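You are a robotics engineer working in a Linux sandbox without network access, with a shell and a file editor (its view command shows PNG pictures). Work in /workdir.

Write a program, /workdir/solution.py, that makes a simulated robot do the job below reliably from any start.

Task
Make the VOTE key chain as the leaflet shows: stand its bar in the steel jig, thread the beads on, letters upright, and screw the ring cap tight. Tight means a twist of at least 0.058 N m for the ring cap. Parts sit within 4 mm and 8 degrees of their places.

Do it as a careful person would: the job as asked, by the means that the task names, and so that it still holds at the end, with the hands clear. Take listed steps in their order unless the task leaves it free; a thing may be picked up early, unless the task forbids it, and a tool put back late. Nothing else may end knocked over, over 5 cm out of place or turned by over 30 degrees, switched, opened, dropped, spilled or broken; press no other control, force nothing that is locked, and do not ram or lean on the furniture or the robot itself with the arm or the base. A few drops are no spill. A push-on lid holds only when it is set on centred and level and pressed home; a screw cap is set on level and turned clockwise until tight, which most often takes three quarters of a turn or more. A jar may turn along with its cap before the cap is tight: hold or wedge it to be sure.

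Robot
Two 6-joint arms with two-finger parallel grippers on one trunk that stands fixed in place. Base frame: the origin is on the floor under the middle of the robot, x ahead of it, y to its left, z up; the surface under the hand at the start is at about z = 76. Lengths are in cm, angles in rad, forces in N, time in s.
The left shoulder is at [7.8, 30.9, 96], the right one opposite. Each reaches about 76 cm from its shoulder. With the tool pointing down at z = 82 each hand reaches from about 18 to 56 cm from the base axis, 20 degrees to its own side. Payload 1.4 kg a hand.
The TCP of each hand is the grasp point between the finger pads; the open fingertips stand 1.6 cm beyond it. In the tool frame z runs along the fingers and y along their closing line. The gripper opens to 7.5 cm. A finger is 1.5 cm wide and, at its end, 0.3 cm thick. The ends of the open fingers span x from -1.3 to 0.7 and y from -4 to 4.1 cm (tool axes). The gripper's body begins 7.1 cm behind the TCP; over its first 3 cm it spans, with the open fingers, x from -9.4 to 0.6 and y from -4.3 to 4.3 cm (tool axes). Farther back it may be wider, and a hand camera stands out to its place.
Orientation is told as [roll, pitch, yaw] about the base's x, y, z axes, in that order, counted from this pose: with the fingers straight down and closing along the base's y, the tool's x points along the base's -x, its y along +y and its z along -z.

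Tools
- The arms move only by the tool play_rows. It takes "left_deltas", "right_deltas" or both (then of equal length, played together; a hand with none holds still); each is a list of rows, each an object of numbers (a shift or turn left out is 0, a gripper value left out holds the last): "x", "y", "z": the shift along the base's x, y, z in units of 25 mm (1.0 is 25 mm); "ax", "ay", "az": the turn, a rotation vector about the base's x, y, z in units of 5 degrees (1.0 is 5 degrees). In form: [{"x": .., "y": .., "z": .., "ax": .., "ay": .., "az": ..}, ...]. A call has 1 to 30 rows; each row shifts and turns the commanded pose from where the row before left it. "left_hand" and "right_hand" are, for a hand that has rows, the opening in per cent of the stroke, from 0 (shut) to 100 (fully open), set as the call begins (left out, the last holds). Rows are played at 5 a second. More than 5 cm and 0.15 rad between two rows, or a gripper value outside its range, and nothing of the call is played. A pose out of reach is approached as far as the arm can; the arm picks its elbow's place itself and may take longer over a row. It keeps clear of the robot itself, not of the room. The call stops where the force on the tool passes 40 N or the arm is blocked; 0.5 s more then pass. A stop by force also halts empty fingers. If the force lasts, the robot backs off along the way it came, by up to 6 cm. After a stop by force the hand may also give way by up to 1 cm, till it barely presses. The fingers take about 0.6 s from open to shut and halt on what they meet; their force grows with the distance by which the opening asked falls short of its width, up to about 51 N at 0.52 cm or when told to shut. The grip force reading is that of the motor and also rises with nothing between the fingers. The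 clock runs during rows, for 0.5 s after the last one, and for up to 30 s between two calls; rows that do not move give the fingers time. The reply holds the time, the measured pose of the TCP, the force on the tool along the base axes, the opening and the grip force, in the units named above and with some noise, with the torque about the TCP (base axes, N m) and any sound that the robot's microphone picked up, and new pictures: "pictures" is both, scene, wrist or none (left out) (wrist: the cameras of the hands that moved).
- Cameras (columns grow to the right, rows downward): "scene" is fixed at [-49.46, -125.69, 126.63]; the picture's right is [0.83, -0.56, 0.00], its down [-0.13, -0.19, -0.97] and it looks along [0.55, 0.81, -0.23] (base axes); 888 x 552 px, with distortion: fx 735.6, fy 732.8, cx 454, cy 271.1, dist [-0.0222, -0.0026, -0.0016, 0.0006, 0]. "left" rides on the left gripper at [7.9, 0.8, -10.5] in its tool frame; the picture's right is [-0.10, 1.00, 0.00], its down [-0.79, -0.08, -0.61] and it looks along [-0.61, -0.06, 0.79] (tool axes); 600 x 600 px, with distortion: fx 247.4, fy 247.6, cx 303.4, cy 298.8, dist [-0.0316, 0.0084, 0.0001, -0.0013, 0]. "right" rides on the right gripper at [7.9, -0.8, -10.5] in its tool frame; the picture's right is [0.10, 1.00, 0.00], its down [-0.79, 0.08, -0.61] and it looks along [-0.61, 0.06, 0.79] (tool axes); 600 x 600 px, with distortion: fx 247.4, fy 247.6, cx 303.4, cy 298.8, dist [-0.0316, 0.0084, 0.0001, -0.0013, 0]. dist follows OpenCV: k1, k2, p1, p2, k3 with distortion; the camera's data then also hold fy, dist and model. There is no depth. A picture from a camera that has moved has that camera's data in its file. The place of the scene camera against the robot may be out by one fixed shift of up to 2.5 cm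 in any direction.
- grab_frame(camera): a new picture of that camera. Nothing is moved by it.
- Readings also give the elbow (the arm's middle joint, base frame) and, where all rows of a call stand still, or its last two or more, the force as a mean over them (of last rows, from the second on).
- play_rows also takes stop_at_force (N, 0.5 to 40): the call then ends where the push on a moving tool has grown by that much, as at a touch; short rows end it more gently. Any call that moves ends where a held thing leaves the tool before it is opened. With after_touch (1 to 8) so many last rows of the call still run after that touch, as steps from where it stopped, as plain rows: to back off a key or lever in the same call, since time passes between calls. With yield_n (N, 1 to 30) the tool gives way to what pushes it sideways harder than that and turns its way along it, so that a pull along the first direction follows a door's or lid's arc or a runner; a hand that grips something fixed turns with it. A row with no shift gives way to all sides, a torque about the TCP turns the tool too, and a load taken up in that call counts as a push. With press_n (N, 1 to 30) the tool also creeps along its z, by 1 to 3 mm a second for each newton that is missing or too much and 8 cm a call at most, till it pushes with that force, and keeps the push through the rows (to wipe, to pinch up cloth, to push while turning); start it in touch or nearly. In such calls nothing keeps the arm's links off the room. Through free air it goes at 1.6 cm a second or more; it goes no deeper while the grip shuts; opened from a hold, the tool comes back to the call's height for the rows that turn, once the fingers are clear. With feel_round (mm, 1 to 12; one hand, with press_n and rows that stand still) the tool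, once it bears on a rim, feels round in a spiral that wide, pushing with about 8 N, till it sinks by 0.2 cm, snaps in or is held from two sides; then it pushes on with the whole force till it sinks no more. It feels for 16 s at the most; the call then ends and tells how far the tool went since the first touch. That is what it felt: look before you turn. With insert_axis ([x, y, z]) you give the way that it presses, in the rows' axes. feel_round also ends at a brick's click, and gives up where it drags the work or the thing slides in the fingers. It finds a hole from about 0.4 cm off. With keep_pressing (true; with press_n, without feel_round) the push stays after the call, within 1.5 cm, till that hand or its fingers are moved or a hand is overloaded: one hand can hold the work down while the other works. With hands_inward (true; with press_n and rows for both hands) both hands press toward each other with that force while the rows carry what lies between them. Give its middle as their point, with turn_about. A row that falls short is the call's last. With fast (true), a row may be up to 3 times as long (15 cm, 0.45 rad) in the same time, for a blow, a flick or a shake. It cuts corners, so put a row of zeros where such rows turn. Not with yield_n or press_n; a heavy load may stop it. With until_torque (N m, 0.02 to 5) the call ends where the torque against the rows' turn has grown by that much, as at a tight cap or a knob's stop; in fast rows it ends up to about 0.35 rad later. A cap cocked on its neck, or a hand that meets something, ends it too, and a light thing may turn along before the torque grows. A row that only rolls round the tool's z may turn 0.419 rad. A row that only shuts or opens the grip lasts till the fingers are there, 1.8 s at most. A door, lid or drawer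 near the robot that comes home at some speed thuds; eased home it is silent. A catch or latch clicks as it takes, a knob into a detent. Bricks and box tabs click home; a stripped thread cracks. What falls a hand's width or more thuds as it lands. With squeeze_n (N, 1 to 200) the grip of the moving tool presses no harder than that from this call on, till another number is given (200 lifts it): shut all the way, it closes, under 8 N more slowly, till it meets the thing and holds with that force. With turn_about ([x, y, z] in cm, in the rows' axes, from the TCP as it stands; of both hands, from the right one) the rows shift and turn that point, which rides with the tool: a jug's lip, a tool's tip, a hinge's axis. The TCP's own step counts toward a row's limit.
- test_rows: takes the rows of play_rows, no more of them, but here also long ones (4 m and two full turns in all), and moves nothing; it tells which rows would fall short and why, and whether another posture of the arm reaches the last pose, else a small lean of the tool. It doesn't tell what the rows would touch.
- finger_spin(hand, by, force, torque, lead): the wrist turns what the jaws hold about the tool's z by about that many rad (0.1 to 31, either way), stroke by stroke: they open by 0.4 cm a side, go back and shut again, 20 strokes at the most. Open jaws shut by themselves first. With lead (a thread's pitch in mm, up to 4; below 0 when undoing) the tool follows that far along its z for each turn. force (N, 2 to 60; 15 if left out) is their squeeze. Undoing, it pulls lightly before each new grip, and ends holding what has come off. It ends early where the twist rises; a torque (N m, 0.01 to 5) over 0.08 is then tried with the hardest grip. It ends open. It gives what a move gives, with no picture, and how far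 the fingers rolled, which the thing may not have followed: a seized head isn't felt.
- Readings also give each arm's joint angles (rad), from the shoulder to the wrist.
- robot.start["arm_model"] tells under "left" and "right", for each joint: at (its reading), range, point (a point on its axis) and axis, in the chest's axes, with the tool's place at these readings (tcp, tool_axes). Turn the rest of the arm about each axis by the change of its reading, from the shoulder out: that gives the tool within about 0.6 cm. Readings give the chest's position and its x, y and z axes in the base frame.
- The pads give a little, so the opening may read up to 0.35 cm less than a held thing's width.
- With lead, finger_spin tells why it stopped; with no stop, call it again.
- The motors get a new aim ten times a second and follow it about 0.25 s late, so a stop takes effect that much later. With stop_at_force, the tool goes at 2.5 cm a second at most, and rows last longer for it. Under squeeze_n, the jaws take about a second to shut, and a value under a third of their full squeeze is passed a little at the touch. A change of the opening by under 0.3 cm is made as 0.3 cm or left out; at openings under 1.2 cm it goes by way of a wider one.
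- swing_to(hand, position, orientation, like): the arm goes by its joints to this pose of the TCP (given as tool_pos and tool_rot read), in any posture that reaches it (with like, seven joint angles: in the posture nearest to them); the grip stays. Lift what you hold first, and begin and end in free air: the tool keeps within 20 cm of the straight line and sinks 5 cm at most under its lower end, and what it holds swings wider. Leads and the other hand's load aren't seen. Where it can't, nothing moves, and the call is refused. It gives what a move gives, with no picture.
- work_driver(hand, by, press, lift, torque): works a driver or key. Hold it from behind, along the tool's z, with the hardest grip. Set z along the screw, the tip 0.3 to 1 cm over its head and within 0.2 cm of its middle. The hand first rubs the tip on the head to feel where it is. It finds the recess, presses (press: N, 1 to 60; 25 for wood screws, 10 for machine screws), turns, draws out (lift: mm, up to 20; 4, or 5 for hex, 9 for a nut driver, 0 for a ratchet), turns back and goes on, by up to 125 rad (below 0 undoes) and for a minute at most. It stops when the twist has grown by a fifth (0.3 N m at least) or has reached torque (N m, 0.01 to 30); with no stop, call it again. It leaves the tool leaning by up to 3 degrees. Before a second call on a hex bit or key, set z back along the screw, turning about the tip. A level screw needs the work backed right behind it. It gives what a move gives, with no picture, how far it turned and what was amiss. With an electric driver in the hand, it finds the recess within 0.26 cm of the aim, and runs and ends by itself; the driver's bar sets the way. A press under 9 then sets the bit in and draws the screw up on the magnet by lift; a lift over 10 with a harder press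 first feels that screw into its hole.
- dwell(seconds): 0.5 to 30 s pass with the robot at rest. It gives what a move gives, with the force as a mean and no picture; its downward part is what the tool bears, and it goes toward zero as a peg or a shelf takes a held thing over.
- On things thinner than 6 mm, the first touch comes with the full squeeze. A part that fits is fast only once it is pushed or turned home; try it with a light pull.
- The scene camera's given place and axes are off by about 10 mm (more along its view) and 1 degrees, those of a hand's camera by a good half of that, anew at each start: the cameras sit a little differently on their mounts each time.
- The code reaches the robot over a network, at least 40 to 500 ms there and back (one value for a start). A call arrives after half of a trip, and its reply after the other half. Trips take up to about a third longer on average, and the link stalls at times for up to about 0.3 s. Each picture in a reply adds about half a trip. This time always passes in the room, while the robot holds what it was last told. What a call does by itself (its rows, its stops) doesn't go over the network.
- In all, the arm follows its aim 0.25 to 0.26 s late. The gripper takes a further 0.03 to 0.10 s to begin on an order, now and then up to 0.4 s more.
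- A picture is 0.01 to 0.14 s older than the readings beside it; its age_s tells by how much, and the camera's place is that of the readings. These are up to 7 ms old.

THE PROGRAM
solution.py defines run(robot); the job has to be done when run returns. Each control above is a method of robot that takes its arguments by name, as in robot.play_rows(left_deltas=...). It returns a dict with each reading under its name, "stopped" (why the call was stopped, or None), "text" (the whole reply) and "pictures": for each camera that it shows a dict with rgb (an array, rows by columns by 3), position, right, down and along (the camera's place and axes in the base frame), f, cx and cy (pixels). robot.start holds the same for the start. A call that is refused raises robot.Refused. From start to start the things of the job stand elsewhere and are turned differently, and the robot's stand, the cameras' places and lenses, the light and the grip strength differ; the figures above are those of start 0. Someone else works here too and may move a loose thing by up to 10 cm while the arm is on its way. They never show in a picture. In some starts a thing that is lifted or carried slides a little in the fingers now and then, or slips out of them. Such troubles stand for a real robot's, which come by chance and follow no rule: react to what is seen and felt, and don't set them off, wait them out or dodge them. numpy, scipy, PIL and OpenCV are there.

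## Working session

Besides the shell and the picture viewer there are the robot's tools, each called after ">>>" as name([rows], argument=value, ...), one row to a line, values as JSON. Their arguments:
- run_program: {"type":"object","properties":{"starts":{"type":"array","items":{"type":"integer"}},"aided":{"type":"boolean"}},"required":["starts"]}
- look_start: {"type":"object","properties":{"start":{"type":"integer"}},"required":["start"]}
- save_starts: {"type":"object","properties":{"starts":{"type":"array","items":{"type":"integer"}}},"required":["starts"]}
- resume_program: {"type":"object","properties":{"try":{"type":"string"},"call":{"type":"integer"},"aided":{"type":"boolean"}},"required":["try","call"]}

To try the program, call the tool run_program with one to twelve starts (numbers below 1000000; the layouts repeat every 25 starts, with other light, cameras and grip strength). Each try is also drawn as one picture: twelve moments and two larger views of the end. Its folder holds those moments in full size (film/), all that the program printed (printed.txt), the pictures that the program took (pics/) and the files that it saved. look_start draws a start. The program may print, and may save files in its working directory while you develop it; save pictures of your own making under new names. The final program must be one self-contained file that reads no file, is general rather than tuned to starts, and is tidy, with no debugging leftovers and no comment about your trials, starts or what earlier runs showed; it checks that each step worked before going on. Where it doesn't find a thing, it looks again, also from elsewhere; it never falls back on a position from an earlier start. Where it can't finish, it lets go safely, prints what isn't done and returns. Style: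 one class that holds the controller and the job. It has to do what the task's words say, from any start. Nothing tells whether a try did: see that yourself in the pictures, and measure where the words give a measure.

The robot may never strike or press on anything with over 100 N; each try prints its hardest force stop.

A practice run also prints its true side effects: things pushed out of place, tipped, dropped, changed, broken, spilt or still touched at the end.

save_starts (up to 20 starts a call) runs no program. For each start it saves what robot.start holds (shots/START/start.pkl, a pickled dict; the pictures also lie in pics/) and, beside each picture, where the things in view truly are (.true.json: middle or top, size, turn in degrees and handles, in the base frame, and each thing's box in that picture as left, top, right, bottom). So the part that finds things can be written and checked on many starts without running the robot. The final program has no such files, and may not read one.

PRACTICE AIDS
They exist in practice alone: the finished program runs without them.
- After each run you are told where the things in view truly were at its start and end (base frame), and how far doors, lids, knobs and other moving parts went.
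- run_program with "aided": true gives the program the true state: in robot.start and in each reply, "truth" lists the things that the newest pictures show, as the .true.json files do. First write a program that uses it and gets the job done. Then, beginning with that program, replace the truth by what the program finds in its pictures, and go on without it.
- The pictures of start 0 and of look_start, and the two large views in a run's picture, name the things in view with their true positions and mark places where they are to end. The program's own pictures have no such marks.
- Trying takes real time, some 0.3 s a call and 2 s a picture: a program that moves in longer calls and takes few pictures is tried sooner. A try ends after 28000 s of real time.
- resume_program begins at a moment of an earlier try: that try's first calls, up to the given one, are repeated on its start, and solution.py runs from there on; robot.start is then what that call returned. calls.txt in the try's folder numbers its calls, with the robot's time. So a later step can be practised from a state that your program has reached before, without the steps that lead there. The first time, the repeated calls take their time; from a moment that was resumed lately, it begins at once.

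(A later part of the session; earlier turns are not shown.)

```bash
cd /workdir; cat dev/p1.py dev/p2.py
```

```text
"""Assembles the VOTE key chain: bar into the jig, six beads on, ring cap screwed tight.

Lengths are in cm and angles in rad. A pose is a 4 x 4 matrix in the base frame.
"""
import collections
import functools
import itertools
from types import SimpleNamespace as Record

import cv2
import numpy as np
from scipy import ndimage, stats
from scipy.sparse import csgraph
from scipy.spatial import distance
from scipy.spatial.transform import Rotation

HANDS = ("right", "left")
OTHER = {"right": "left", "left": "right"}
SIDE = {"right": -1.0, "left": 1.0}
UP = np.array([0.0, 0.0, 1.0])
DOWN = np.diag([-1.0, 1.0, -1.0])
rad = np.radians
norm = np.linalg.norm

# The arms: link lengths, the wrist's centre in the tool frame and the joints' ranges.
UPPER_ARM, FOREARM, FOREARM_BEND, WRIST_LINK, SHOULDER_OUT = 26.4, 25.225, 0.2402, 7.4, 2.0
WRIST = np.array([-4.42, 0.0, -16.63])
JOINT_LOW = np.array([-1.7, -1.536, 0.52, -1.536, -1.536, -2.059])
JOINT_HIGH = np.array([1.7, 2.059, 3.054, 1.536, 1.536, 2.059])
# Near full stretch the elbow's angle changes fast, so the room that it has left counts for less.
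LOW_WEIGHT = np.array([1.0, 1.0, 0.35, 1.0, 1.0, 1.0])
# About how far each joint moves the hand for a radian.
LEVERS = np.array([55.0, 55.0, 45.0, 25.0, 20.0, 12.0])
# Boxes (middle, size) that cover the robot's own body: the plate and the arms' pedestals on it.
BODY = [((4.0, 0.0, 82.1), (25.0, 90.0, 5.2)), ((6.0, 30.0, 90.0), (11.5, 11.5, 14.0)), ((6.0, -30.0, 90.0), (11.5, 11.5, 14.0))]
# How far an arm's errors may go: six joint offsets, and its camera's turn and shift.
ARM_ERROR = np.r_[rad([1.2, 0.7, 0.6, 2.0, 1.5, 2.5]), rad([0.5] * 3), [0.6] * 3]
ARM_NOISE = np.r_[rad([0.1] * 3), [0.06] * 3]
# A finger in the tool frame: z, its back edge's x, its front edge's x and its thickness there.
FINGER = np.array([[1.6, -0.45, 0.55, 0.3], [1.0, -0.85, 0.8, 0.4], [0.0, -1.6, 0.85, 0.55], [-1.3, -2.5, 0.95, 0.85],
                   [-4.8, -5.2, 1.25, 2.5], [-6.2, -9.4, 1.3, 2.5]])
# The gripper's stroke; its first touch, its squeeze and its squeeze for screwing (N); the twist (N m) of a tight cap.
STROKE, TOUCH, SQUEEZE, FIRM, TWIST = 7.5, 5.0, 35.0, 50.0, 0.08
# How high the hand arrives over a part, and a part over its mate.
HOVER, APPROACH = 4.5, 2.0
BEADS = ["first round", "E", "T", "O", "V", "last round"]
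ORDER = ["bar"] + BEADS + ["cap"]
TABLE = 76.0
BENCH, TILE = ((28.0, -42.0), (68.0, 42.0)), 5.2
# Where the right and the left hand look from at first: x, y, z, and yaw and pitch in degrees.
SCAN = [((36, -30, 97, 0, 20), (34, 30, 97, 0, 20)), ((43, -24, 95, 60, 10), (42, 22, 95, -65, 12)),
        ((41, -32, 94, -20, 3), (41, 4, 95, -20, 25)), ((41, -16, 94, 5, 8), (40, 16, 94, -10, 5)),
        ((41, -2, 95, 20, 22), (41, 30, 94, 25, 3)), ((39, 8, 95, 70, 30), (33, 40, 95, -35, 40)),
        ((34, -20, 95, -25, 40), (38, 20, 96, 35, 35))]


# ---------------------------------------------------------------- geometry

def rot(vector):
    return cv2.Rodrigues(np.asarray(vector, float))[0]


def rotvec(R):
    return Rotation.from_matrix(R).as_rotvec()


def rx(angle):
    return rot([angle, 0.0, 0.0])


def ry(angle):
    return rot([0.0, angle, 0.0])


def rz(angle):
    return rot([0.0, 0.0, angle])


def pose(R=None, p=(0.0, 0.0, 0.0)):
    T = np.eye(4)
    if R is not None:
        T[:3, :3] = R
    T[:3, 3] = p
    return T


def inv(T):
    return pose(T[:3, :3].T, -T[:3, :3].T @ T[:3, 3])


def apply(T, points):
    return np.asarray(points, float) @ T[:3, :3].T + T[:3, 3]


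def unit(v):
    return v / (norm(v, axis=-1, keepdims=True) + 1e-12)


def shifted(T, by):
    return pose(T[:3, :3], T[:3, 3] + by)


def nudged(T, step):
    """T turned about its own origin by step[:3] and shifted by step[3:]."""
    return pose(rot(step[:3]) @ T[:3, :3], T[:3, 3] + step[3:])


def between(A, B):
    """The step that nudges A onto B."""
    return np.r_[rotvec(B[:3, :3] @ A[:3, :3].T), B[:3, 3] - A[:3, 3]]


def aim(yaw, pitch):
    """The tool's axes, leaning by pitch from straight down with its fingers toward yaw."""
    return rz(yaw) @ ry(-pitch) @ DOWN


def wrap(angle, period=2 * np.pi):
    return (angle + period / 2) % period - period / 2


def heading(v):
    return np.arctan2(v[1], v[0])


def dip(v):
    return np.arcsin(-unit(v)[2])


def angle_between(a, b):
    return np.arccos(np.clip(unit(a) @ unit(b), -1.0, 1.0))


def turn_onto(a, b):
    """The smallest rotation that takes direction a to direction b."""
    return rot(unit(np.cross(a, b)) * angle_between(a, b))


# ---------------------------------------------------------------- the arms

def shoulder(hand):
    return np.array([6.0, 30.0 * SIDE[hand], 96.0])


def joints_for(T, hand):
    """The joint angles that put the tool at T, or None beyond the arm's length."""
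    wrist = apply(T, WRIST) - shoulder(hand)
    swing = heading(wrist)
    M = rz(-swing) @ T[:3, :3] @ DOWN
    slope = np.pi + np.arctan2(M[0, 2], M[2, 2])
    out = np.hypot(wrist[0], wrist[1]) - SHOULDER_OUT - WRIST_LINK * np.sin(slope)
    up = wrist[2] - WRIST_LINK * np.cos(slope)
    cosine = (out ** 2 + up ** 2 - UPPER_ARM ** 2 - FOREARM ** 2) / (2 * UPPER_ARM * FOREARM)
    if abs(cosine) > 1:
        return None
    bend = np.arccos(cosine)
    lift = np.arctan2(out, up) - np.arctan2(FOREARM * np.sin(bend), UPPER_ARM + FOREARM * cosine)
    elbow = bend + FOREARM_BEND
    return np.array([swing, lift, elbow, slope - lift - elbow,
                     np.arcsin(np.clip(-M[1, 2], -1, 1)), -np.arctan2(M[1, 0], M[1, 1])])


def arm_chain(q, hand):
    """The shoulder, elbow, forearm's end and wrist centre, and the tool's pose, at these joint angles."""
    Z = rz(q[0])
    slopes = np.array([np.pi / 2, q[1], q[1] + q[2] - FOREARM_BEND, q[1] + q[2] + q[3]])
    lengths = np.array([SHOULDER_OUT, UPPER_ARM, FOREARM, WRIST_LINK])
    links = np.c_[lengths * np.sin(slopes), np.zeros(4), lengths * np.cos(slopes)]
    points = shoulder(hand) + np.cumsum(links, axis=0) @ Z.T
    R = Z @ ry(slopes[3] - np.pi) @ rx(q[4]) @ rz(-q[5]) @ DOWN
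    return points, pose(R, points[3] - R @ WRIST)


def joint_error(q, hand, error):
    """What the joints truly stand beyond their readings: their offsets, and their sag under the arm's weight."""
    (root, elbow, forearm, wrist), T = arm_chain(q, hand)
    palm, slope = apply(T, [-4.4, 0.0, -11.0]), q[1] + q[2] + q[3]
    out, side = np.array([np.cos(q[0]), np.sin(q[0]), 0.0]), np.array([-np.sin(q[0]), np.cos(q[0]), 0.0])
    shoulder_sag = 0.0033 * (elbow - root) + 0.0015 * (forearm - root) + 0.0022 * (wrist - root) + 0.0026 * (palm - root)
    pitch_sag = 0.028 * (palm - forearm) + 0.024 * (wrist - forearm)
    side_sag = 0.056 * (palm - wrist) @ side * np.cos(slope)
    return error[:6] + rad([0.0, shoulder_sag @ out, 0.0, pitch_sag @ out, side_sag, 0.0])


def reading_pose(reply, hand):
    return pose(Rotation.from_euler("xyz", reply[hand + "_tool_rot"]).as_matrix() @ DOWN, reply[hand + "_tool_pos"])


# ---------------------------------------------------------------- cameras

def camera_pose(picture):
    u, _, v = np.linalg.svd(np.array([picture["right"], picture["down"], picture["along"]], float).T)
    return pose(u @ v, picture["position"])


def lens_of(picture):
    K = np.array([[picture["f"], 0, picture["cx"]], [0, picture.get("fy", picture["f"]), picture["cy"]], [0, 0, 1.0]])
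    return K, np.array(picture.get("dist", np.zeros(5)), float)


def to_pixels(view, local):
    """Pixels of points given in the camera's frame; points behind it land far outside the picture."""
    K, (k1, k2, p1, p2, _) = view.lens
    depth = np.maximum(local[..., 2], 1e-3)
    x, y = np.clip(local[..., 0] / depth, -3, 3), np.clip(local[..., 1] / depth, -3, 3)
    r2 = x * x + y * y
    radial = 1 + r2 * (k1 + k2 * r2)
    u = x * radial + 2 * p1 * x * y + p2 * (r2 + 2 * x * x)
    v = y * radial + 2 * p2 * x * y + p1 * (r2 + 2 * y * y)
    return np.stack([K[0, 0] * u + K[0, 2], K[1, 1] * v + K[1, 2]], axis=-1)


def project(view, points):
    return to_pixels(view, (np.asarray(points, float) - view.T[:3, 3]) @ view.T[:3, :3])


def rays(view, pixels):
    """Unit rays through pixels, in the camera's frame."""
    flat = cv2.undistortPoints(np.asarray(pixels, float).reshape(-1, 1, 2), *view.lens)[:, 0]
    return unit(np.c_[flat, np.ones(len(flat))])


def sample(image, pixels):
    """The image's values at any array of pixels, read between them; 0 outside."""
    flat = pixels.reshape(-1, 2).astype(np.float32)
    count = len(flat)
    flat = np.pad(flat, ((0, -count % 256), (0, 0))).reshape(-1, 256, 2)
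    values = cv2.remap(image, flat, None, cv2.INTER_LINEAR)
    return values.reshape((-1,) + image.shape[2:])[:count].reshape(pixels.shape[:-1] + image.shape[2:])


def find_features(view):
    sift = cv2.SIFT_create(1300, contrastThreshold=0.015, enable_precise_upscale=True)
    grey = cv2.cvtColor(view.rgb, cv2.COLOR_RGB2GRAY)
    points, descriptors = sift.detectAndCompute(grey, cv2.erode(np.uint8(view.clear > 0.5), np.ones((19, 19))))
    if len(points) < 8:
        return None
    return rays(view, [k.pt for k in points]), np.sqrt(descriptors / descriptors.sum(1, keepdims=True))


def match_features(a, b):
    """The rays of the features that two views share, or None where they share too few."""
    if a.features is None or b.features is None or norm(a.T[:3, 3] - b.T[:3, 3]) < 1.5:
        return None
    alike = a.features[1] @ b.features[1].T
    rows, best, back = np.arange(len(alike)), alike.argmax(1), alike.argmax(0)
    first = alike[rows, best]
    alike[rows, best] = 0
    good = (back[best] == rows) & (1 - first < 0.6 * (1 - alike.max(1)))
    return (a.features[0][good], b.features[0][best[good]]) if good.sum() >= 12 else None


def epipolar(Ta, Tb, rays_a, rays_b):
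    """By how many pixels paired rays miss each other, and how nudging either camera changes that."""
    a, b, base = rays_a @ Ta[:3, :3].T, rays_b @ Tb[:3, :3].T, Tb[:3, 3] - Ta[:3, 3]
    normal, ta, bt = np.cross(a, b), np.cross(base, a), np.cross(b, base)
    scale = np.sqrt((ta ** 2).sum(1) + (bt ** 2).sum(1) + 1e-4)[:, None]
    miss = (normal @ base)[:, None] / scale
    by_shift = (normal - miss * (np.cross(a, ta) + np.cross(bt, b)) / scale) / scale
    return 250 * miss[:, 0], 250 * np.hstack([np.cross(a, bt) / scale, -by_shift, np.cross(b, ta) / scale, by_shift])


def robust_normal(miss, slope, spread):
    """Normal equations that discount misses well over spread."""
    weight = 1 / (1 + (miss / spread) ** 2) ** 2 / (2 * spread) ** 2
    return slope.T @ (slope * weight[:, None]), slope.T @ (weight * miss)


def expected_camera(view, error):
    """Where an arm with these errors holds the camera of a view."""
    tool = arm_chain(view.q + joint_error(view.q, view.hand, error), view.hand)[1]
    return tool @ nudged(view.mount, error[6:])


def adjust(views, pairs, errors, spreads):
    """Bundle adjustment: refines the views' poses and both arms' errors, in place."""
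    count, size = len(views), len(ARM_ERROR)
    start = {hand: 6 * count + size * k for k, hand in enumerate(HANDS)}
    slopes = []
    for view in views:
        expected = expected_camera(view, errors[view.hand])
        tried = [between(expected, expected_camera(view, errors[view.hand] + 1e-4 * e)) / 1e-4 for e in np.eye(size)]
        slopes.append(np.hstack([np.eye(6), -np.array(tried).T]))
    for spread in spreads:
        H, g = np.zeros((6 * count + 2 * size,) * 2), np.zeros(6 * count + 2 * size)
        for i, j, rays_i, rays_j in pairs:
            block, pull = robust_normal(*epipolar(views[i].T, views[j].T, rays_i, rays_j), spread)
            at = np.r_[6 * i:6 * i + 6, 6 * j:6 * j + 6]
            H[np.ix_(at, at)] += block
            g[at] += pull
        for i, (view, J) in enumerate(zip(views, slopes)):
            at = np.r_[6 * i:6 * i + 6, start[view.hand]:start[view.hand] + size]
            H[np.ix_(at, at)] += J.T @ (J / ARM_NOISE[:, None] ** 2)
            g[at] += J.T @ (between(expected_camera(view, errors[view.hand]), view.T) / ARM_NOISE ** 2)
        for hand in HANDS:
            at = np.arange(start[hand], start[hand] + size)
            H[at, at] += ARM_ERROR ** -2
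            g[at] += errors[hand] / ARM_ERROR ** 2
        step = -np.linalg.solve(H, g)
        for i, view in enumerate(views):
            view.T = nudged(view.T, step[6 * i:6 * i + 6])
        for hand in HANDS:
            errors[hand] = errors[hand] + step[start[hand]:start[hand] + size]

# ---------------------------------------------------------------- the parts
# A bead's frame lies in its middle with z up its hole, the bar's and the cap's under their feet with the ring in
# the xz plane, and the board's and the jig's in the middle of their tops with x along them.

CUBE, BALL, BALL_HALF, BORE, SINK = 0.85, 0.9, 0.7, 0.26, 0.06
BOARD, JIG, SOCKET, SOCKET_DEPTH = (25.0, 10.0, 0.8), (8.0, 6.0, 2.2), 0.66, 1.4
LEAFLET, LEAFLET_LEAN, BLOCK, BLOCK_AT = (42.0, 30.4), rad(18), (3.3, 3.3, 1.2), (-9.8, -2.6, 0.0)
PEGS = [(x, y, 0.0) for x in (9.8, 3.4, -3.0) for y in (-2.6, 2.6)] + [(-9.8, 2.6, 0.0)]
FOOT, BAR_LENGTH, SHAFT = (1.2, 1.2, 2.4), 12.8, 0.2
BARREL, BARREL_LENGTH, DOME, RING, RING_HEIGHT, WIRE = 0.64, 1.1, 0.92, 1.35, 2.8, 0.13
# How far the cap sinks over the bar's tip by itself, how much farther when screwed, and how much a turn.
CAP_MOUTH, THREAD, PITCH = 0.52, 0.33, 0.085
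# Tightening the cap turns the bar and its beads clockwise through its play in the socket; cubes go on half of it ahead.
AHEAD = rad(1.75)
# Boxes (middle, size) that cover each kind of part.
SOLIDS = {"cube": [((0, 0, 0), (1.7, 1.7, 1.7))], "jig": [((0, 0, -JIG[2] / 2), JIG)],
          "round": [((0, 0, 0), (1.6, 1.6, 0.8)), ((0, 0, 0), (1.1, 1.1, 1.4))],
          "bar": [((0, 0, FOOT[2] / 2), FOOT), ((0, 0, BAR_LENGTH / 2), (0.5, 0.5, BAR_LENGTH))],
          "cap": [((0, 0, 0.7), (1.3, 1.3, 1.4)), ((0, 0, RING_HEIGHT), (3.0, 0.25, 3.0))]}
# The letters' outlines, anticlockwise, and whether they are lighter (1) or darker (-1) than their beads.
OVAL = np.array([(np.cos(a), np.sin(a)) for a in np.arange(12) * np.pi / 6])
LETTERS = {
    "T": (1, [[(-.15, -.6), (.15, -.6), (.15, .26), (.5, .26), (.5, .6), (-.5, .6), (-.5, .26), (-.15, .26)]]),
    "V": (1, [[(-.15, -.6), (.15, -.6), (.56, .6), (.26, .6), (0, -.23), (-.26, .6), (-.56, .6)]]),
    "E": (-1, [[(-.38, -.55), (.4, -.55), (.4, -.33), (-.13, -.33), (-.13, -.11), (.33, -.11), (.33, .11),
                (-.13, .11), (-.13, .33), (.4, .33), (.4, .55), (-.38, .55)]]),
    "O": (-1, [OVAL * 0.58, OVAL[::-1] * 0.35])}


def kind_of(name):
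    return "cube" if name in LETTERS else name.split()[-1]


def half_height(bead):
    return CUBE if bead in LETTERS else BALL_HALF


def seat_height(name):
    """How high a part's frame lies over the bar's underside once it is put on."""
    if name not in BEADS:
        return {"bar": 0.0, "cap": BAR_LENGTH - CAP_MOUTH}[name]
    return FOOT[2] + sum(2 * half_height(below) for below in BEADS[:BEADS.index(name)]) + half_height(name)
< truncated lines 347-380 >
...alf, centre, rows = np.array(size) / 2, np.array(centre, float), []
    for k, (i, j) in enumerate(((1, 2), (2, 0), (0, 1))):
        for si, sj in itertools.product((-1, 1), repeat=2):
            seen = int(si * (eye[i] - centre[i]) > half[i]) + int(sj * (eye[j] - centre[j]) > half[j])
            if seen:
                middle, way = centre.copy(), np.eye(3)[k] * (half[k] - 2 * rounding)
                middle[[i, j]] += si * (half[i] - 0.3 * rounding), sj * (half[j] - 0.3 * rounding)
                inside = centre + (seen == 2) * half[2] * UP
                way *= 1 if np.cross(way, inside - middle) @ (eye - middle) > 0 else -1
                weights = rim if seen == 1 else (0.0, brim[1]) if k == 2 else brim
                rows.append(edge(middle - way, middle + way, gap, *weights))
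    return rows


def rod_edges(eye, low, high, radius, gap):
    """The two sides of a round rod on the z axis."""
    side = radius * unit(np.cross(UP, eye))
    return [edge(s * side + low * UP, s * side + high * UP, gap) for s in (-1, 1)]


@functools.cache
def cube_faces(letter):
    """Each face's normal and the edges of what is on it."""
    light, loops = LETTERS[letter]
    faces = [(s * UP, circle(s * (CUBE - SINK) * UP, s * UP, BORE, 10, -1.5, 0.0)) for s in (-1, 1)]
    for k in range(4):
        R = rz(k * np.pi / 2)
        strokes = [outline(np.c_[np.full(len(loop), CUBE), loop] @ R.T, 0.2, light, 0.0) for loop in loops]
        faces.append((R[:, 0], np.vstack(strokes)))
    return faces


def blank_model(eye):
    return np.vstack(box_edges(eye, (0, 0, 0), [2 * CUBE] * 3, 0.28, rounding=0.13))


def cube_model(letter, eye):
    faces = [rows for normal, rows in cube_faces(letter) if normal @ unit(eye - CUBE * normal) > 0.2]
    return np.vstack(faces + [blank_model(eye)])


def lump_model(eye):
    return circle(np.zeros(3), eye, 0.93, 20)


def round_model(eye):
    rim = circle(np.zeros(3), eye, BALL, 32)
    rows = [rim[np.abs(rim[:, 2]) < BALL_HALF]]
    for s in (-1, 1):
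        flat = circle(s * BALL_HALF * UP, s * UP, np.sqrt(BALL ** 2 - BALL_HALF ** 2), 16)
        rows.append(flat[(flat[:, :2] @ eye[:2] + flat[:, 2] * eye[2]) * np.sign(s * eye[2]) < 0])
        if s * unit(eye)[2] > 0.25:
            rows.append(circle(s * (BALL_HALF - SINK) * UP, s * UP, BORE, 12, -2.0, 0.0))
    return np.vstack(rows)


def cap_model(eye):
    wire = circle(RING_HEIGHT * UP, (0, 1, 0), RING, 28)
    wire = wire[wire[:, 2] > RING_HEIGHT - RING + 0.1]
    rows = rod_edges(eye, 0.05, BARREL_LENGTH, BARREL, 0.25)
    for s in (-1, 1):
        side = wire.copy()
        side[:, :3] += s * WIRE * unit(np.cross(wire[:, 3:6], eye - wire[:, :3]))
        side[:, 7] = 0.7
        rows.append(side)
    rim, dome = circle(np.zeros(3), UP, BARREL - 0.02, 16), circle(DOME * UP, eye - DOME * UP, BARREL, 16)
    rows += [rim if eye[2] < 0 else rim[rim[:, :2] @ eye[:2] > 0], dome[dome[:, 2] > DOME + 0.05]]
    if unit(eye)[2] < -0.25:
        rows.append(circle(0.05 * UP, -UP, 0.22, 8, -1.0, 0.0))
    return np.vstack(rows)


def bar_model(hidden, eye, covered=FOOT[2]):
    """The bar with its foot hidden up to that height, and its shaft up to covered."""
    rows = rod_edges(eye, covered + 0.2, BAR_LENGTH - 0.15, SHAFT, 0.4)
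    tip = circle((BAR_LENGTH - SHAFT) * UP, eye - BAR_LENGTH * UP, SHAFT, 12, 0.0, 2.0)
    rows.append(tip[tip[:, 2] > BAR_LENGTH - SHAFT])
    if hidden < FOOT[2]:
        size = (FOOT[0], FOOT[1], FOOT[2] - hidden)
        rows += box_edges(eye, (0, 0, (hidden + FOOT[2]) / 2), size, 0.2, (-0.9, 0.1), (0.0, 0.1), 0.04)
    return np.vstack(rows)


def stack_model(beads, covered, eye):
    """The bar's upper end and, counting for less, the beads near it: pairs of model and pose on the bar."""
    rows = [bar_model(FOOT[2], eye, covered)]
    for model, T in beads:
        part = model(apply(inv(T), eye))
        rows.append(np.c_[apply(T, part[:, :3]), part[:, 3:6] @ T[:3, :3].T, 0.3 * part[:, 6:]])
    return np.vstack(rows)


def jig_model(eye, empty=True):
    rows = box_edges(eye, (0, 0, -JIG[2] / 2), JIG, 0.5, brim=(0.0, 1.0), rounding=0.12)
    rows = [part for part in rows if part[:, 2].max() > -0.2]
    square = SOCKET * np.array([(1, 1, 0), (-1, 1, 0), (-1, -1, 0), (1, -1, 0)])
    return np.vstack(rows + [outline(square, 0.25, -1.5, 0.5)] * empty)


def board_model(eye):
    return np.vstack(box_edges(eye, (0, 0, -BOARD[2] / 2), BOARD, 0.6, (-0.5, 0.5), (1.0, 0.0), 0.1))


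def block_model(eye):
    return np.vstack(box_edges(eye, BLOCK_AT + BLOCK[2] / 2 * UP, BLOCK, 0.4, brim=(0.0, 1.0), rounding=0.12))


def leaflet_model(eye):
    """The sheet and its dark picture, in a frame on its foot with x toward its back."""
    half, height = LEAFLET[0] / 2, LEAFLET[1]
    sheet = [(0, half, 0.4), (0, -half, 0.4), (0, -half, height), (0, half, height)]
    picture = [(0, -5.45, 1.7), (0, -14.55, 1.7), (0, -14.55, 8.4), (0, -5.45, 8.4)]
    return np.vstack([outline(sheet, 1.5, 0.0, 0.3), outline(picture, 0.6, -1.0, 0.0)])


def model_of(name):
    if name in LETTERS:
        return functools.partial(cube_model, name)
    return {"round": round_model, "cap": cap_model, "jig": jig_model, "bar": functools.partial(bar_model, 0.0)}[kind_of(name)]


# ---------------------------------------------------------------- fitting models to pictures

LOOSE, SLIDING = (0.5, 0.5, 0.5, 0.8, 0.8, 0.8), (0.0, 0.0, 0.3, 0.8, 0.8, 0.0)


def sight_axes(view, place):
    """The directions to the right, downward and away, as a view shows a place."""
    away = unit(place - view.T[:3, 3])
    right = unit(np.cross(view.T[:3, 1], away))
    return np.array([right, np.cross(away, right), away])


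def extent(model, view, T):
    """The middle and the radius of a model, in its own frame."""
    points = model(apply(inv(T), view.T[:3, 3]))[:, :3]
    middle = (points.min(0) + points.max(0)) / 2
    return middle, norm(points - middle, axis=1).max()


def close_up(view, centre, reach, blur):
    """A view's surroundings of centre, squarely seen, as a field of edge directions blurred by blur."""
    eye = view.T[:3, 3]
    far = norm(centre - eye)
    pixel = far / view.lens[0][0, 0]
    step = max(blur / 1.5, pixel / 1.6)
    x, y, z = sight_axes(view, centre)
    grid = np.arange(-int(reach / step), int(reach / step) + 1) * step
    pixels = project(view, centre + grid[None, :, None] * x + grid[:, None, None] * y).astype(np.float32)
    source = view.rgb if step < 1.2 * pixel else cv2.GaussianBlur(view.rgb, (0, 0), 0.5 * step / pixel)
    image = cv2.remap(source, pixels, None, cv2.INTER_CUBIC).astype(np.float32)
    clear = cv2.remap(view.clear, pixels, None, cv2.INTER_NEAREST)
    clear = cv2.erode(clear, np.ones((3, 3), np.uint8))
    if clear.mean() < 0.15:
        return None
    soft = max(0.45 * blur, 0.45 * pixel)
    image /= image[clear > 0].mean() + 10
    spread = np.hypot(soft, pixel) / step
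    image = cv2.GaussianBlur(image, (0, 0), soft / step) - cv2.GaussianBlur(image, (0, 0), 2.3 * spread)
    gx, gy = (cv2.Sobel(image, cv2.CV_32F, *order, scale=0.31 * spread) for order in ((1, 0), (0, 1)))
    xx, yy, xy = (cv2.transform(a * b, np.full((1, 3), 1 / 3)) for a, b in ((gx, gx), (gy, gy), (gx, gy)))
    strength = np.sqrt(xx + yy) + 1e-6
    lx, ly = (cv2.transform(g, np.array([[0.3, 0.5, 0.2]])) for g in (gx, gy))
    plain, signed = clear / (strength * (strength + 0.12)), clear / (np.hypot(lx, ly) + 0.2)
    field = cv2.merge([(xx - yy) * plain, 2 * xy * plain, lx * signed, ly * signed])
    if blur > pixel:
        field = cv2.GaussianBlur(field, (0, 0), 0.6 * blur / step)
    return Record(field=field, clear=clear, eye=eye, axes=np.array([x, y, z]), focal=far / step,
                  middle=(len(grid) - 1) / 2, weight=1 / (far + 5))


def agreement(model, patches, T, Rs, ps):
    """How well the model agrees with the close-ups, from about -1 to 1, at each of many poses near T."""
    total, mass = np.zeros(len(ps)), 1e-9
    for patch in patches:
        rows = model(apply(inv(T), patch.eye))
        local = (apply(T, rows[:, :3]) - patch.eye) @ patch.axes.T
        way = rows[:, 3:6] @ (patch.axes @ T[:3, :3]).T
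        flat = way[:, :2] - way[:, 2:] * local[:, :2] / local[:, 2:]
        length = norm(flat, axis=1) + 1e-9
        nx, ny = flat[:, 1] / length, -flat[:, 0] / length
        mix = np.c_[rows[:, 7] * (nx * nx - ny * ny), rows[:, 7] * 2 * nx * ny, rows[:, 6] * nx, rows[:, 6] * ny]
        spots = np.float32(rows[:, :3]) @ np.float32(patch.axes @ Rs).transpose(0, 2, 1)
        spots += np.float32((ps - patch.eye) @ patch.axes.T)[:, None]
        pixels = spots[..., :2] * (np.float32(patch.focal) / spots[..., 2:]) + np.float32(patch.middle)
        values = cv2.remap(patch.field, pixels, None, cv2.INTER_LINEAR)
        total += patch.weight * (values.reshape(len(ps), -1) @ np.float32(mix * length[:, None]).ravel())
        seen = sample(patch.clear, local[:, :2] * patch.focal / local[:, 2:] + patch.middle)
        mass += patch.weight * (length * (np.abs(rows[:, 6]) + rows[:, 7])) @ (0.15 + 0.85 * seen)
    return total / mass


def close_ups(views, centre, reach, blur):
    return [patch for view in views if (patch := close_up(view, centre, reach, blur))]


def fit(model, views, T, sway=LOOSE, blurs=(0.2, 0.1, 0.05), trust=0.012):
    """The model's pose near T and its agreement there; sway tells how far it may well be turned and shifted from T."""
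    pivot, size = extent(model, views[0], T)
    random, mean, weights = np.random.default_rng(0), np.zeros(6), np.log(16.5 / np.arange(1, 17))
    weights /= weights.sum()

    def poses(tries):
        steps = np.atleast_2d(tries) * sway
        Rs = Rotation.from_rotvec(steps[:, :3]).as_matrix() @ T[:3, :3]
        return Rs, apply(T, pivot) + steps[:, 3:] - Rs @ pivot

    found, patches = T, []
    for blur in blurs:
        patches = close_ups(views, apply(found, pivot), 1.15 * size + 4 * blur + 0.3, blur)
        cover = np.diag(np.minimum(1.0, np.repeat([0.9 * blur / size, 0.8 * blur], 3) / (np.array(sway) + 1e-9)) ** 2)
        for _ in range(9 if blur == blurs[-1] else 6):
            steps = random.standard_normal((32, 6)) @ np.linalg.cholesky(cover + 1e-10 * np.eye(6)).T
            steps = np.vstack([steps, -steps])
            doubt = trust * np.log1p(((mean + steps) ** 2).sum(1) / 3)
            best = steps[np.argsort(doubt - agreement(model, patches, found, *poses(mean + steps)))[:len(weights)]]
            mean, cover = mean + weights @ best, 0.35 * cover + 0.65 * (best.T * weights) @ best
            found = pose(*(part[0] for part in poses(mean)))
    return found, agreement(model, patches, found, *poses(mean))[0]


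def track(model, view, T, shifts, turn=(0.0, 0.0, 0.0), pivot=(0.0, 0.0, 0.0)):
    """The model's best pose within two shifts and a turn about the pivot, either way from T, and its agreement there."""
    middle, size = extent(model, view, T)
    best = np.zeros(3)
    for blur, line in ((0.1, np.linspace(-1, 1, 25)), (0.05, np.linspace(-0.12, 0.12, 13))):
        tries = best + np.array(list(itertools.product(line, line, line[::3] if any(turn) else [0.0])))
        Rs = Rotation.from_rotvec(np.outer(tries[:, 2], turn)).as_matrix() @ T[:3, :3]
        ps = apply(T, pivot) + tries[:, :2] @ shifts - Rs @ pivot
        scores = agreement(model, close_ups([view], apply(T, middle), 1.15 * size + 1.3, blur), T, Rs, ps)
        k = np.argmax(scores - 0.1 * (tries ** 2).sum(1) - 0.03 * (np.abs(tries[:, 2]) > 1e-6))
        best = tries[k]
    return pose(Rs[k], ps[k]), scores[k]


def misplacement(view, mark, within):
    """The shift that makes a view show a mark just where it is thought to be, or None if it doesn't show it."""
    found, score = track(mark.model, view, mark.T, within * sight_axes(view, apply(mark.T, mark.point))[:2])
    return mark.T[:3, 3] - found[:3, 3] if score > 0.3 else None


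def masked(view, points):
    """The view without what lies within the outline of these points."""
    clear = cv2.fillConvexPoly(view.clear.copy(), cv2.convexHull(np.int32(np.round(project(view, points)))), 0)
    return Record(**dict(vars(view), clear=clear))


def best_of(model, views, centre, turns, shifts, blur, keep, pivot=(0, 0, 0), reach=3.0):
    """The few best poses that have one of these rotations and the pivot at one of these shifts from centre."""
    patches, found = close_ups(views, centre, reach, blur), []
    for R in turns:
        T = pose(R, centre - R @ pivot)
        scores = agreement(model, patches, T, np.broadcast_to(R, (len(shifts), 3, 3)), T[:3, 3] + shifts)
        found.append((scores.max(), shifted(T, shifts[scores.argmax()])))
    return [T for _, T in sorted(found, key=lambda pair: -pair[0])[:keep]]


def grid_of(reach, step, heights=(0.0,)):
    line = np.arange(-reach, reach + 1e-6, step)
    return np.array(list(itertools.product(line, line, heights)))


def views_of(views, centre, count, reach=1.0):
    """The nearest views that show centre unhidden, from sides as different as there are."""
    ring = centre + reach * np.vstack([np.zeros(3), np.eye(3)[:2], -np.eye(3)[:2]])
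    options = [view for view in views if sample(view.clear, project(view, ring)).mean() > 0.7]
    chosen = []
    while options and len(chosen) < count:
        def cost(view):
            sight = view.T[:3, 3] - centre
            apart = min([angle_between(sight, other.T[:3, 3] - centre) for other in chosen] + [0.5])
            return np.log(norm(sight)) - apart + 2 * max(0.0, 0.45 - unit(sight)[2])
        chosen.append(options.pop(int(np.argmin([cost(view) for view in options]))))
    return chosen


def plan_view(views, low, high, height, step, share=0.5):
    """The plane at this height from above (rows along x), white balanced, and the place of each of its pixels."""
    xs, ys = np.arange(low[0], high[0], step), np.arange(low[1], high[1], step)
    places = np.stack(np.broadcast_arrays(xs[:, None], ys[None, :], height), axis=-1)
    layers, merits = [], []
    for view in views:
        pixels = project(view, places).astype(np.float32)
        sight = view.T[:3, 3] - places
        far = norm(sight, axis=-1)
        merit = cv2.remap(view.clear, pixels, None, cv2.INTER_NEAREST) * (sight[..., 2] / far) ** 3 / far ** 2
        layers.append(cv2.remap(view.rgb, pixels, None, cv2.INTER_LINEAR) / white_of(view))
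        merits.append(np.float32(merit))
    merits = np.array(merits)
    merits = np.where(merits >= share * merits.max(0), merits, 0) + 1e-12
    return sum(layer * merit[..., None] for layer, merit in zip(layers, merits)) / merits.sum(0)[..., None], places


def white_of(view):
    """The colour that the bench and the leaflet have in a view."""
    colours = view.rgb[::6, ::6][view.clear[::6, ::6] > 0].astype(np.float32)
    light = colours.min(1)
    return np.median(colours[light >= np.percentile(light, 70)], axis=0)
```

```bash
cd /workdir; sed -n 40,80p dev/p2.py; cat dev/p2b.py
```

```text
    """How high a part's frame lies over the bar's underside once it is put on."""
    if name not in BEADS:
        return {"bar": 0.0, "cap": BAR_LENGTH - CAP_MOUTH}[name]
    return FOOT[2] + sum(2 * half_height(below) for below in BEADS[:BEADS.index(name)]) + half_height(name)


def corners_of(name):
    signs = np.array(list(itertools.product((-0.5, 0.5), (-0.5, 0.5), np.linspace(-0.5, 0.5, 5))))
    return np.vstack([signs * size + centre for centre, size in SOLIDS[kind_of(name)]])


# A model is a function of the eye's place in the part's frame. It gives the edges seen from there, as rows of
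# point, direction, weight of "lighter on its left" and weight of "an edge either way".

def edge(a, b, gap, light=0.0, plain=1.0):
    a, b = np.asarray(a, float), np.asarray(b, float)
    count = max(1, round(norm(b - a) / gap))
    along = (np.arange(count)[:, None] + 0.5) / count
    return np.hstack([a + along * (b - a), np.tile(np.r_[(b - a) / count, light, plain], (count, 1))])


def outline(points, gap, light=0.0, plain=1.0):
    return np.vstack([edge(a, b, gap, light, plain) for a, b in zip(points, np.roll(points, -1, axis=0))])


def circle(centre, axis, radius, count, light=0.0, plain=1.0):
    """A circle, anticlockwise as seen from where axis points."""
    axis = unit(np.asarray(axis, float))
    u = unit(np.cross(axis, [0.31, 0.83, 0.47]))
    v = np.cross(axis, u)
    angles = np.arange(count)[:, None] * 2 * np.pi / count
    spokes, ways = np.cos(angles) * u + np.sin(angles) * v, np.cos(angles) * v - np.sin(angles) * u
    return np.hstack([centre + radius * spokes, ways * radius * 2 * np.pi / count, np.tile([light, plain], (count, 1))])


def box_edges(eye, centre, size, gap, rim=(0.0, 1.0), brim=(0.0, 0.4), rounding=0.0):
    """A box's edges, with one pair of weights for its outline and one for edges between two faces in view."""
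    half, centre, rows = np.array(size) / 2, np.array(centre, float), []
    for k, (i, j) in enumerate(((1, 2), (2, 0), (0, 1))):
        for si, sj in itertools.product((-1, 1), repeat=2):
            seen = int(si * (eye[i] - centre[i]) > half[i]) + int(sj * (eye[j] - centre[j]) > half[j])


# ---------------------------------------------------------------- finding things on the bench

CUBE_SIDES = np.array([np.eye(3), rx(np.pi)] + [rz(k * np.pi / 2) @ rx(np.pi / 2) for k in range(4)])


def blobs(mask, places):
    """The places (x, y) of each patch of a mask, the largest first."""
    labels, count = ndimage.label(mask)
    return sorted((places[labels == k + 1][:, :2] for k in range(count)), key=len, reverse=True)


def rectangle(points):
    """The middle, length, breadth and heading of the smallest rectangle round points."""
    middle, (a, b), angle = cv2.minAreaRect(np.float32(points))
    return np.array(middle), max(a, b), min(a, b), rad(angle) + (np.pi / 2 if b > a else 0.0)


def opened(mask, size):
    return cv2.morphologyEx(np.uint8(mask), cv2.MORPH_OPEN, np.ones((size, size), np.uint8))


def find_board(views):
    """The pose of the wooden board, or None."""
    top = TABLE + BOARD[2]
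    image, places = plan_view(views, *BENCH, top, 0.2)
    wood = (image[..., 0] - image[..., 2]) / (image.sum(-1) + 0.1) > 0.1
    for patch in blobs(opened(wood, 9), places):
        middle, length, breadth, yaw = rectangle(patch)
        if abs(length - BOARD[0]) < 3 and abs(breadth - BOARD[1]) < 2.5:
            T = pose(rz(yaw), [*middle, top])
            T = fit(board_model, views_of(views, T[:3, 3], 10, 4.0), T, blurs=(0.8, 0.5, 0.3, 0.15, 0.1))[0]
            ends = [T, T @ pose(rz(np.pi))]
            blocks = [fit(block_model, views_of(views, apply(end, BLOCK_AT), 6), end, (0, 0, 0, 0.1, 0.1, 0.1))[1]
                      for end in ends]
            return ends[int(np.argmax(blocks))]
    return None


def find_table(views):
    """A frame on the table's front edge with x away from the robot, and rows (x, y, how far it is bare all round)."""
    image, places = plan_view(views, *BENCH, TABLE, 0.25)
    light, tint = image.mean(-1), (image[..., 0] - image[..., 2]) / (image.sum(-1) + 0.1)
    labels, _ = ndimage.label(opened((light > 0.6) & (np.abs(tint) < 0.06), 5))
    bare = (labels > 0) & (np.bincount(labels.ravel())[labels] > 2400)
    front = places[bare.argmax(0), np.arange(bare.shape[1])][bare.any(0)]
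    slope, start = stats.siegelslopes(front[:, 0], front[:, 1])
    room = 0.25 * ndimage.distance_transform_edt(np.pad(bare, 1))[1:-1, 1:-1]
    return pose(rz(-np.arctan(slope)), [start, 0.0, TABLE]), np.c_[places[::4, ::4, :2].reshape(-1, 2), room[::4, ::4].ravel()]


def triangulate(views, pairs):
    """The places of matched features that were seen from clearly different directions."""
    places = []
    for i, j, rays_i, rays_j in pairs:
        A, B = views[i].T, views[j].T
        a, b, base = rays_i @ A[:3, :3].T, rays_j @ B[:3, :3].T, B[:3, 3] - A[:3, 3]
        cosine = (a * b).sum(1)
        along = (a @ base - cosine * (b @ base)) / (1 - cosine ** 2 + 1e-9)
        good = (np.abs(epipolar(A, B, rays_i, rays_j)[0]) < 0.8) & (cosine < np.cos(rad(10))) & (along > 3)
        places.append((A[:3, 3] + a * along[:, None])[good])
    return np.vstack(places)


def find_plane(points, normal, within, width):
    """The unit normal, near the given one, and the points of the plane that holds most of the points."""
    random, best = np.random.default_rng(0), points[:0]
    for a, b, c in points[random.integers(len(points), size=(600, 3))]:
        tried = unit(np.cross(b - a, c - a))
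        if abs(tried @ normal) > np.cos(within):
            best = max(best, points[np.abs((points - a) @ tried) < width], key=len)
    if len(best) < 20:
        return None, best
    for _ in range(3):
        middle = best.mean(0)
        found = np.linalg.eigh(np.cov(best.T))[1][:, 0]
        best = points[np.abs((points - middle) @ found) < width]
    return found * np.sign(found @ normal), best


def find_leaflet(views, points, board):
    """The pose of the leaflet that stands behind the board, or None."""
    behind = points - board[:3, 3]
    behind = points[(behind[:, 0] > 0) & (behind[:, 0] < 30) & (behind[:, 2] > 1) & (behind[:, 2] < 32)]
    normal, sheet = find_plane(behind, ry(LEAFLET_LEAN)[:, 0], 0.4, 0.25) if len(behind) > 20 else (None, None)
    if normal is None:
        return None
    R = rz(heading(normal)) @ ry(LEAFLET_LEAN)
    foot = sheet.mean(0) - R[:, 2] * (sheet[:, 2].mean() - TABLE) / R[2, 2]
    middle = np.array([0.0, 0.0, 10.0])
    seen = views_of(views, foot + R @ middle, 8, 4.0)
    shifts = np.outer(np.arange(-16, 16, 0.3), R[:, 1])
    T = best_of(leaflet_model, seen, foot + R @ middle, [R], shifts, 0.5, 1, middle, 38.0)[0]
    return fit(leaflet_model, seen, T, SLIDING, blurs=(0.4, 0.2))[0]


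def sweep(model, views, tiles, turns, heights, blur, size):
    """Poses on square tiles of the bench where a thing of this size seems to be, the likeliest first."""
    shifts, found = grid_of(TILE / 2, blur, heights), []
    for centre in tiles:
        patches = close_ups(views_of(views, centre, 6), centre, 0.8 * TILE + size, blur)
        for R in turns if len(patches) > 1 else ():
            scores = agreement(model, patches, pose(R, centre), np.broadcast_to(R, (len(shifts), 3, 3)), centre + shifts)
            found += [(scores[k], pose(R, centre + shifts[k])) for k in np.argsort(-scores)[:150] if scores[k] > 0.1]
    poses = []
    for _, T in sorted(found, key=lambda pair: -pair[0]):
        if all(np.hypot(*(T[:2, 3] - other[:2, 3])) > 1.3 * size for other in poses):
            poses.append(T)
    return poses


def best_fit(model, views, options, **how):
    return max((fit(model, views, T, **how) for T in options), key=lambda found: found[1], default=(None, -1.0))


def find_jig(views, tiles, empty=True):
    model, turns = functools.partial(jig_model, empty=empty), [rz(a) for a in rad(np.arange(0, 180, 15))]
    options = sweep(model, views, tiles, turns, (TABLE + JIG[2] - tiles[0][2],), 0.5, 5.0)[:3]
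    fits = [fit(model, views_of(views, T[:3, 3], 7, 2.0), T, SLIDING, blurs=(0.4, 0.2, 0.1, 0.06)) for T in options]
    return max(fits, key=lambda found: found[1], default=(None, -1.0))


def colour_at(views, centre):
    """The white-balanced colour of a bead's body at centre."""
    colours = []
    for view in views:
        spots = [circle(centre, view.T[:3, 3] - centre, radius, 16)[:, :3] for radius in (0.4, 0.65)]
        colours.append(sample(view.rgb, project(view, np.vstack(spots))) / white_of(view))
    return np.vstack(colours)


def kinds_for(colours):
    """The kinds of part that may show these colours."""
    red, green, blue = (colours / (colours.sum(1, keepdims=True) + 0.05)).T
    if np.mean((red > 0.5) & (green < 0.26)) > 0.25:
        return ["T"]
    if np.mean(blue > 0.43) > 0.25:
        return ["V"]
    if np.mean(colours.max(1) < 0.22) > 0.45:
        return ["bar", "O", "E"]
    return ["E"] if np.mean(blue < 0.16) > 0.4 else ["round", "O", "cap", "E"]


def search(name, views, centre):
    """The pose of a part that lies, stands or leans with its body near centre, and how well it fits."""
    model, kind = model_of(name), kind_of(name)
    near, close = grid_of(0.4, 0.2, (-0.4, 0.0, 0.4)), grid_of(0.1, 0.1, (-0.1, 0.0, 0.1))
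    if kind == "cube":
        leans = [np.eye(3)] + [rz(a) @ rx(rad(25)) @ rz(-a) for a in rad(np.arange(0, 360, 60))]
        turns = [lean @ rz(a) for lean in leans for a in rad(np.arange(0, 90, 15))]
        blanks = [fit(blank_model, views, T, blurs=(0.15,))[0] for T in best_of(blank_model, views, centre, turns, near, 0.2, 3)]
        options = [T for blank in blanks
                   for T in best_of(model, views, blank[:3, 3], blank[:3, :3] @ CUBE_SIDES, close, 0.12, 2)]
        return best_fit(model, views, options)
    if kind == "round":
        turns = [np.eye(3)] + [rz(a) @ rx(rad(tilt)) for tilt, step in ((25, 60), (50, 30), (78, 18))
                               for a in rad(np.arange(0, 360, step))]
        options = best_of(model, views, centre, turns, grid_of(0.5, 0.1), 0.12, 4)
        return best_fit(model, views, options, sway=(0.5, 0.5, 0.5, 0.3, 0.3, 0.07), blurs=(0.12, 0.06))
    if kind == "cap":
        turns = [rz(a) @ rx(rad(tilt)) @ rz(rad(roll)) for a in rad(np.arange(0, 360, 15))
                 for tilt, roll in ((0, 0), (80, 0), (98, 0), (113, 0), (95, -25), (95, 25))]
        options = [T for body in (0.7, RING_HEIGHT)
                   for T in best_of(model, views, centre, turns, near * 1.5, 0.22, 3, body * UP, 5.0)]
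        return best_fit(model, views, options)
    turns = [rz(a) for a in rad(np.arange(0, 90, 15))] + [rz(a) @ rx(np.pi / 2 + 0.04) for a in rad(np.arange(0, 360, 6))]
    model = functools.partial(bar_model, BLOCK[2])
    options = [T for body in (1.0, 1.8) for T in best_of(model, views, centre, turns, near, 0.25, 2, body * UP, 13.0)]
    return best_fit(model, views, options)


def squared_up(name, T):
    """T without its tilt, where the part rests nearly flat on one of its faces."""
    axes = T[:3, :3].T if kind_of(name) == "cube" else T[None, :3, 2]
    axis = axes[np.abs(axes[:, 2]).argmax()]
    axis = axis * np.sign(axis[2])
    within = {"cube": 10, "round": 14}.get(kind_of(name), 5)
    return pose(turn_onto(axis, UP) @ T[:3, :3], T[:3, 3]) if angle_between(axis, UP) < rad(within) else T
```

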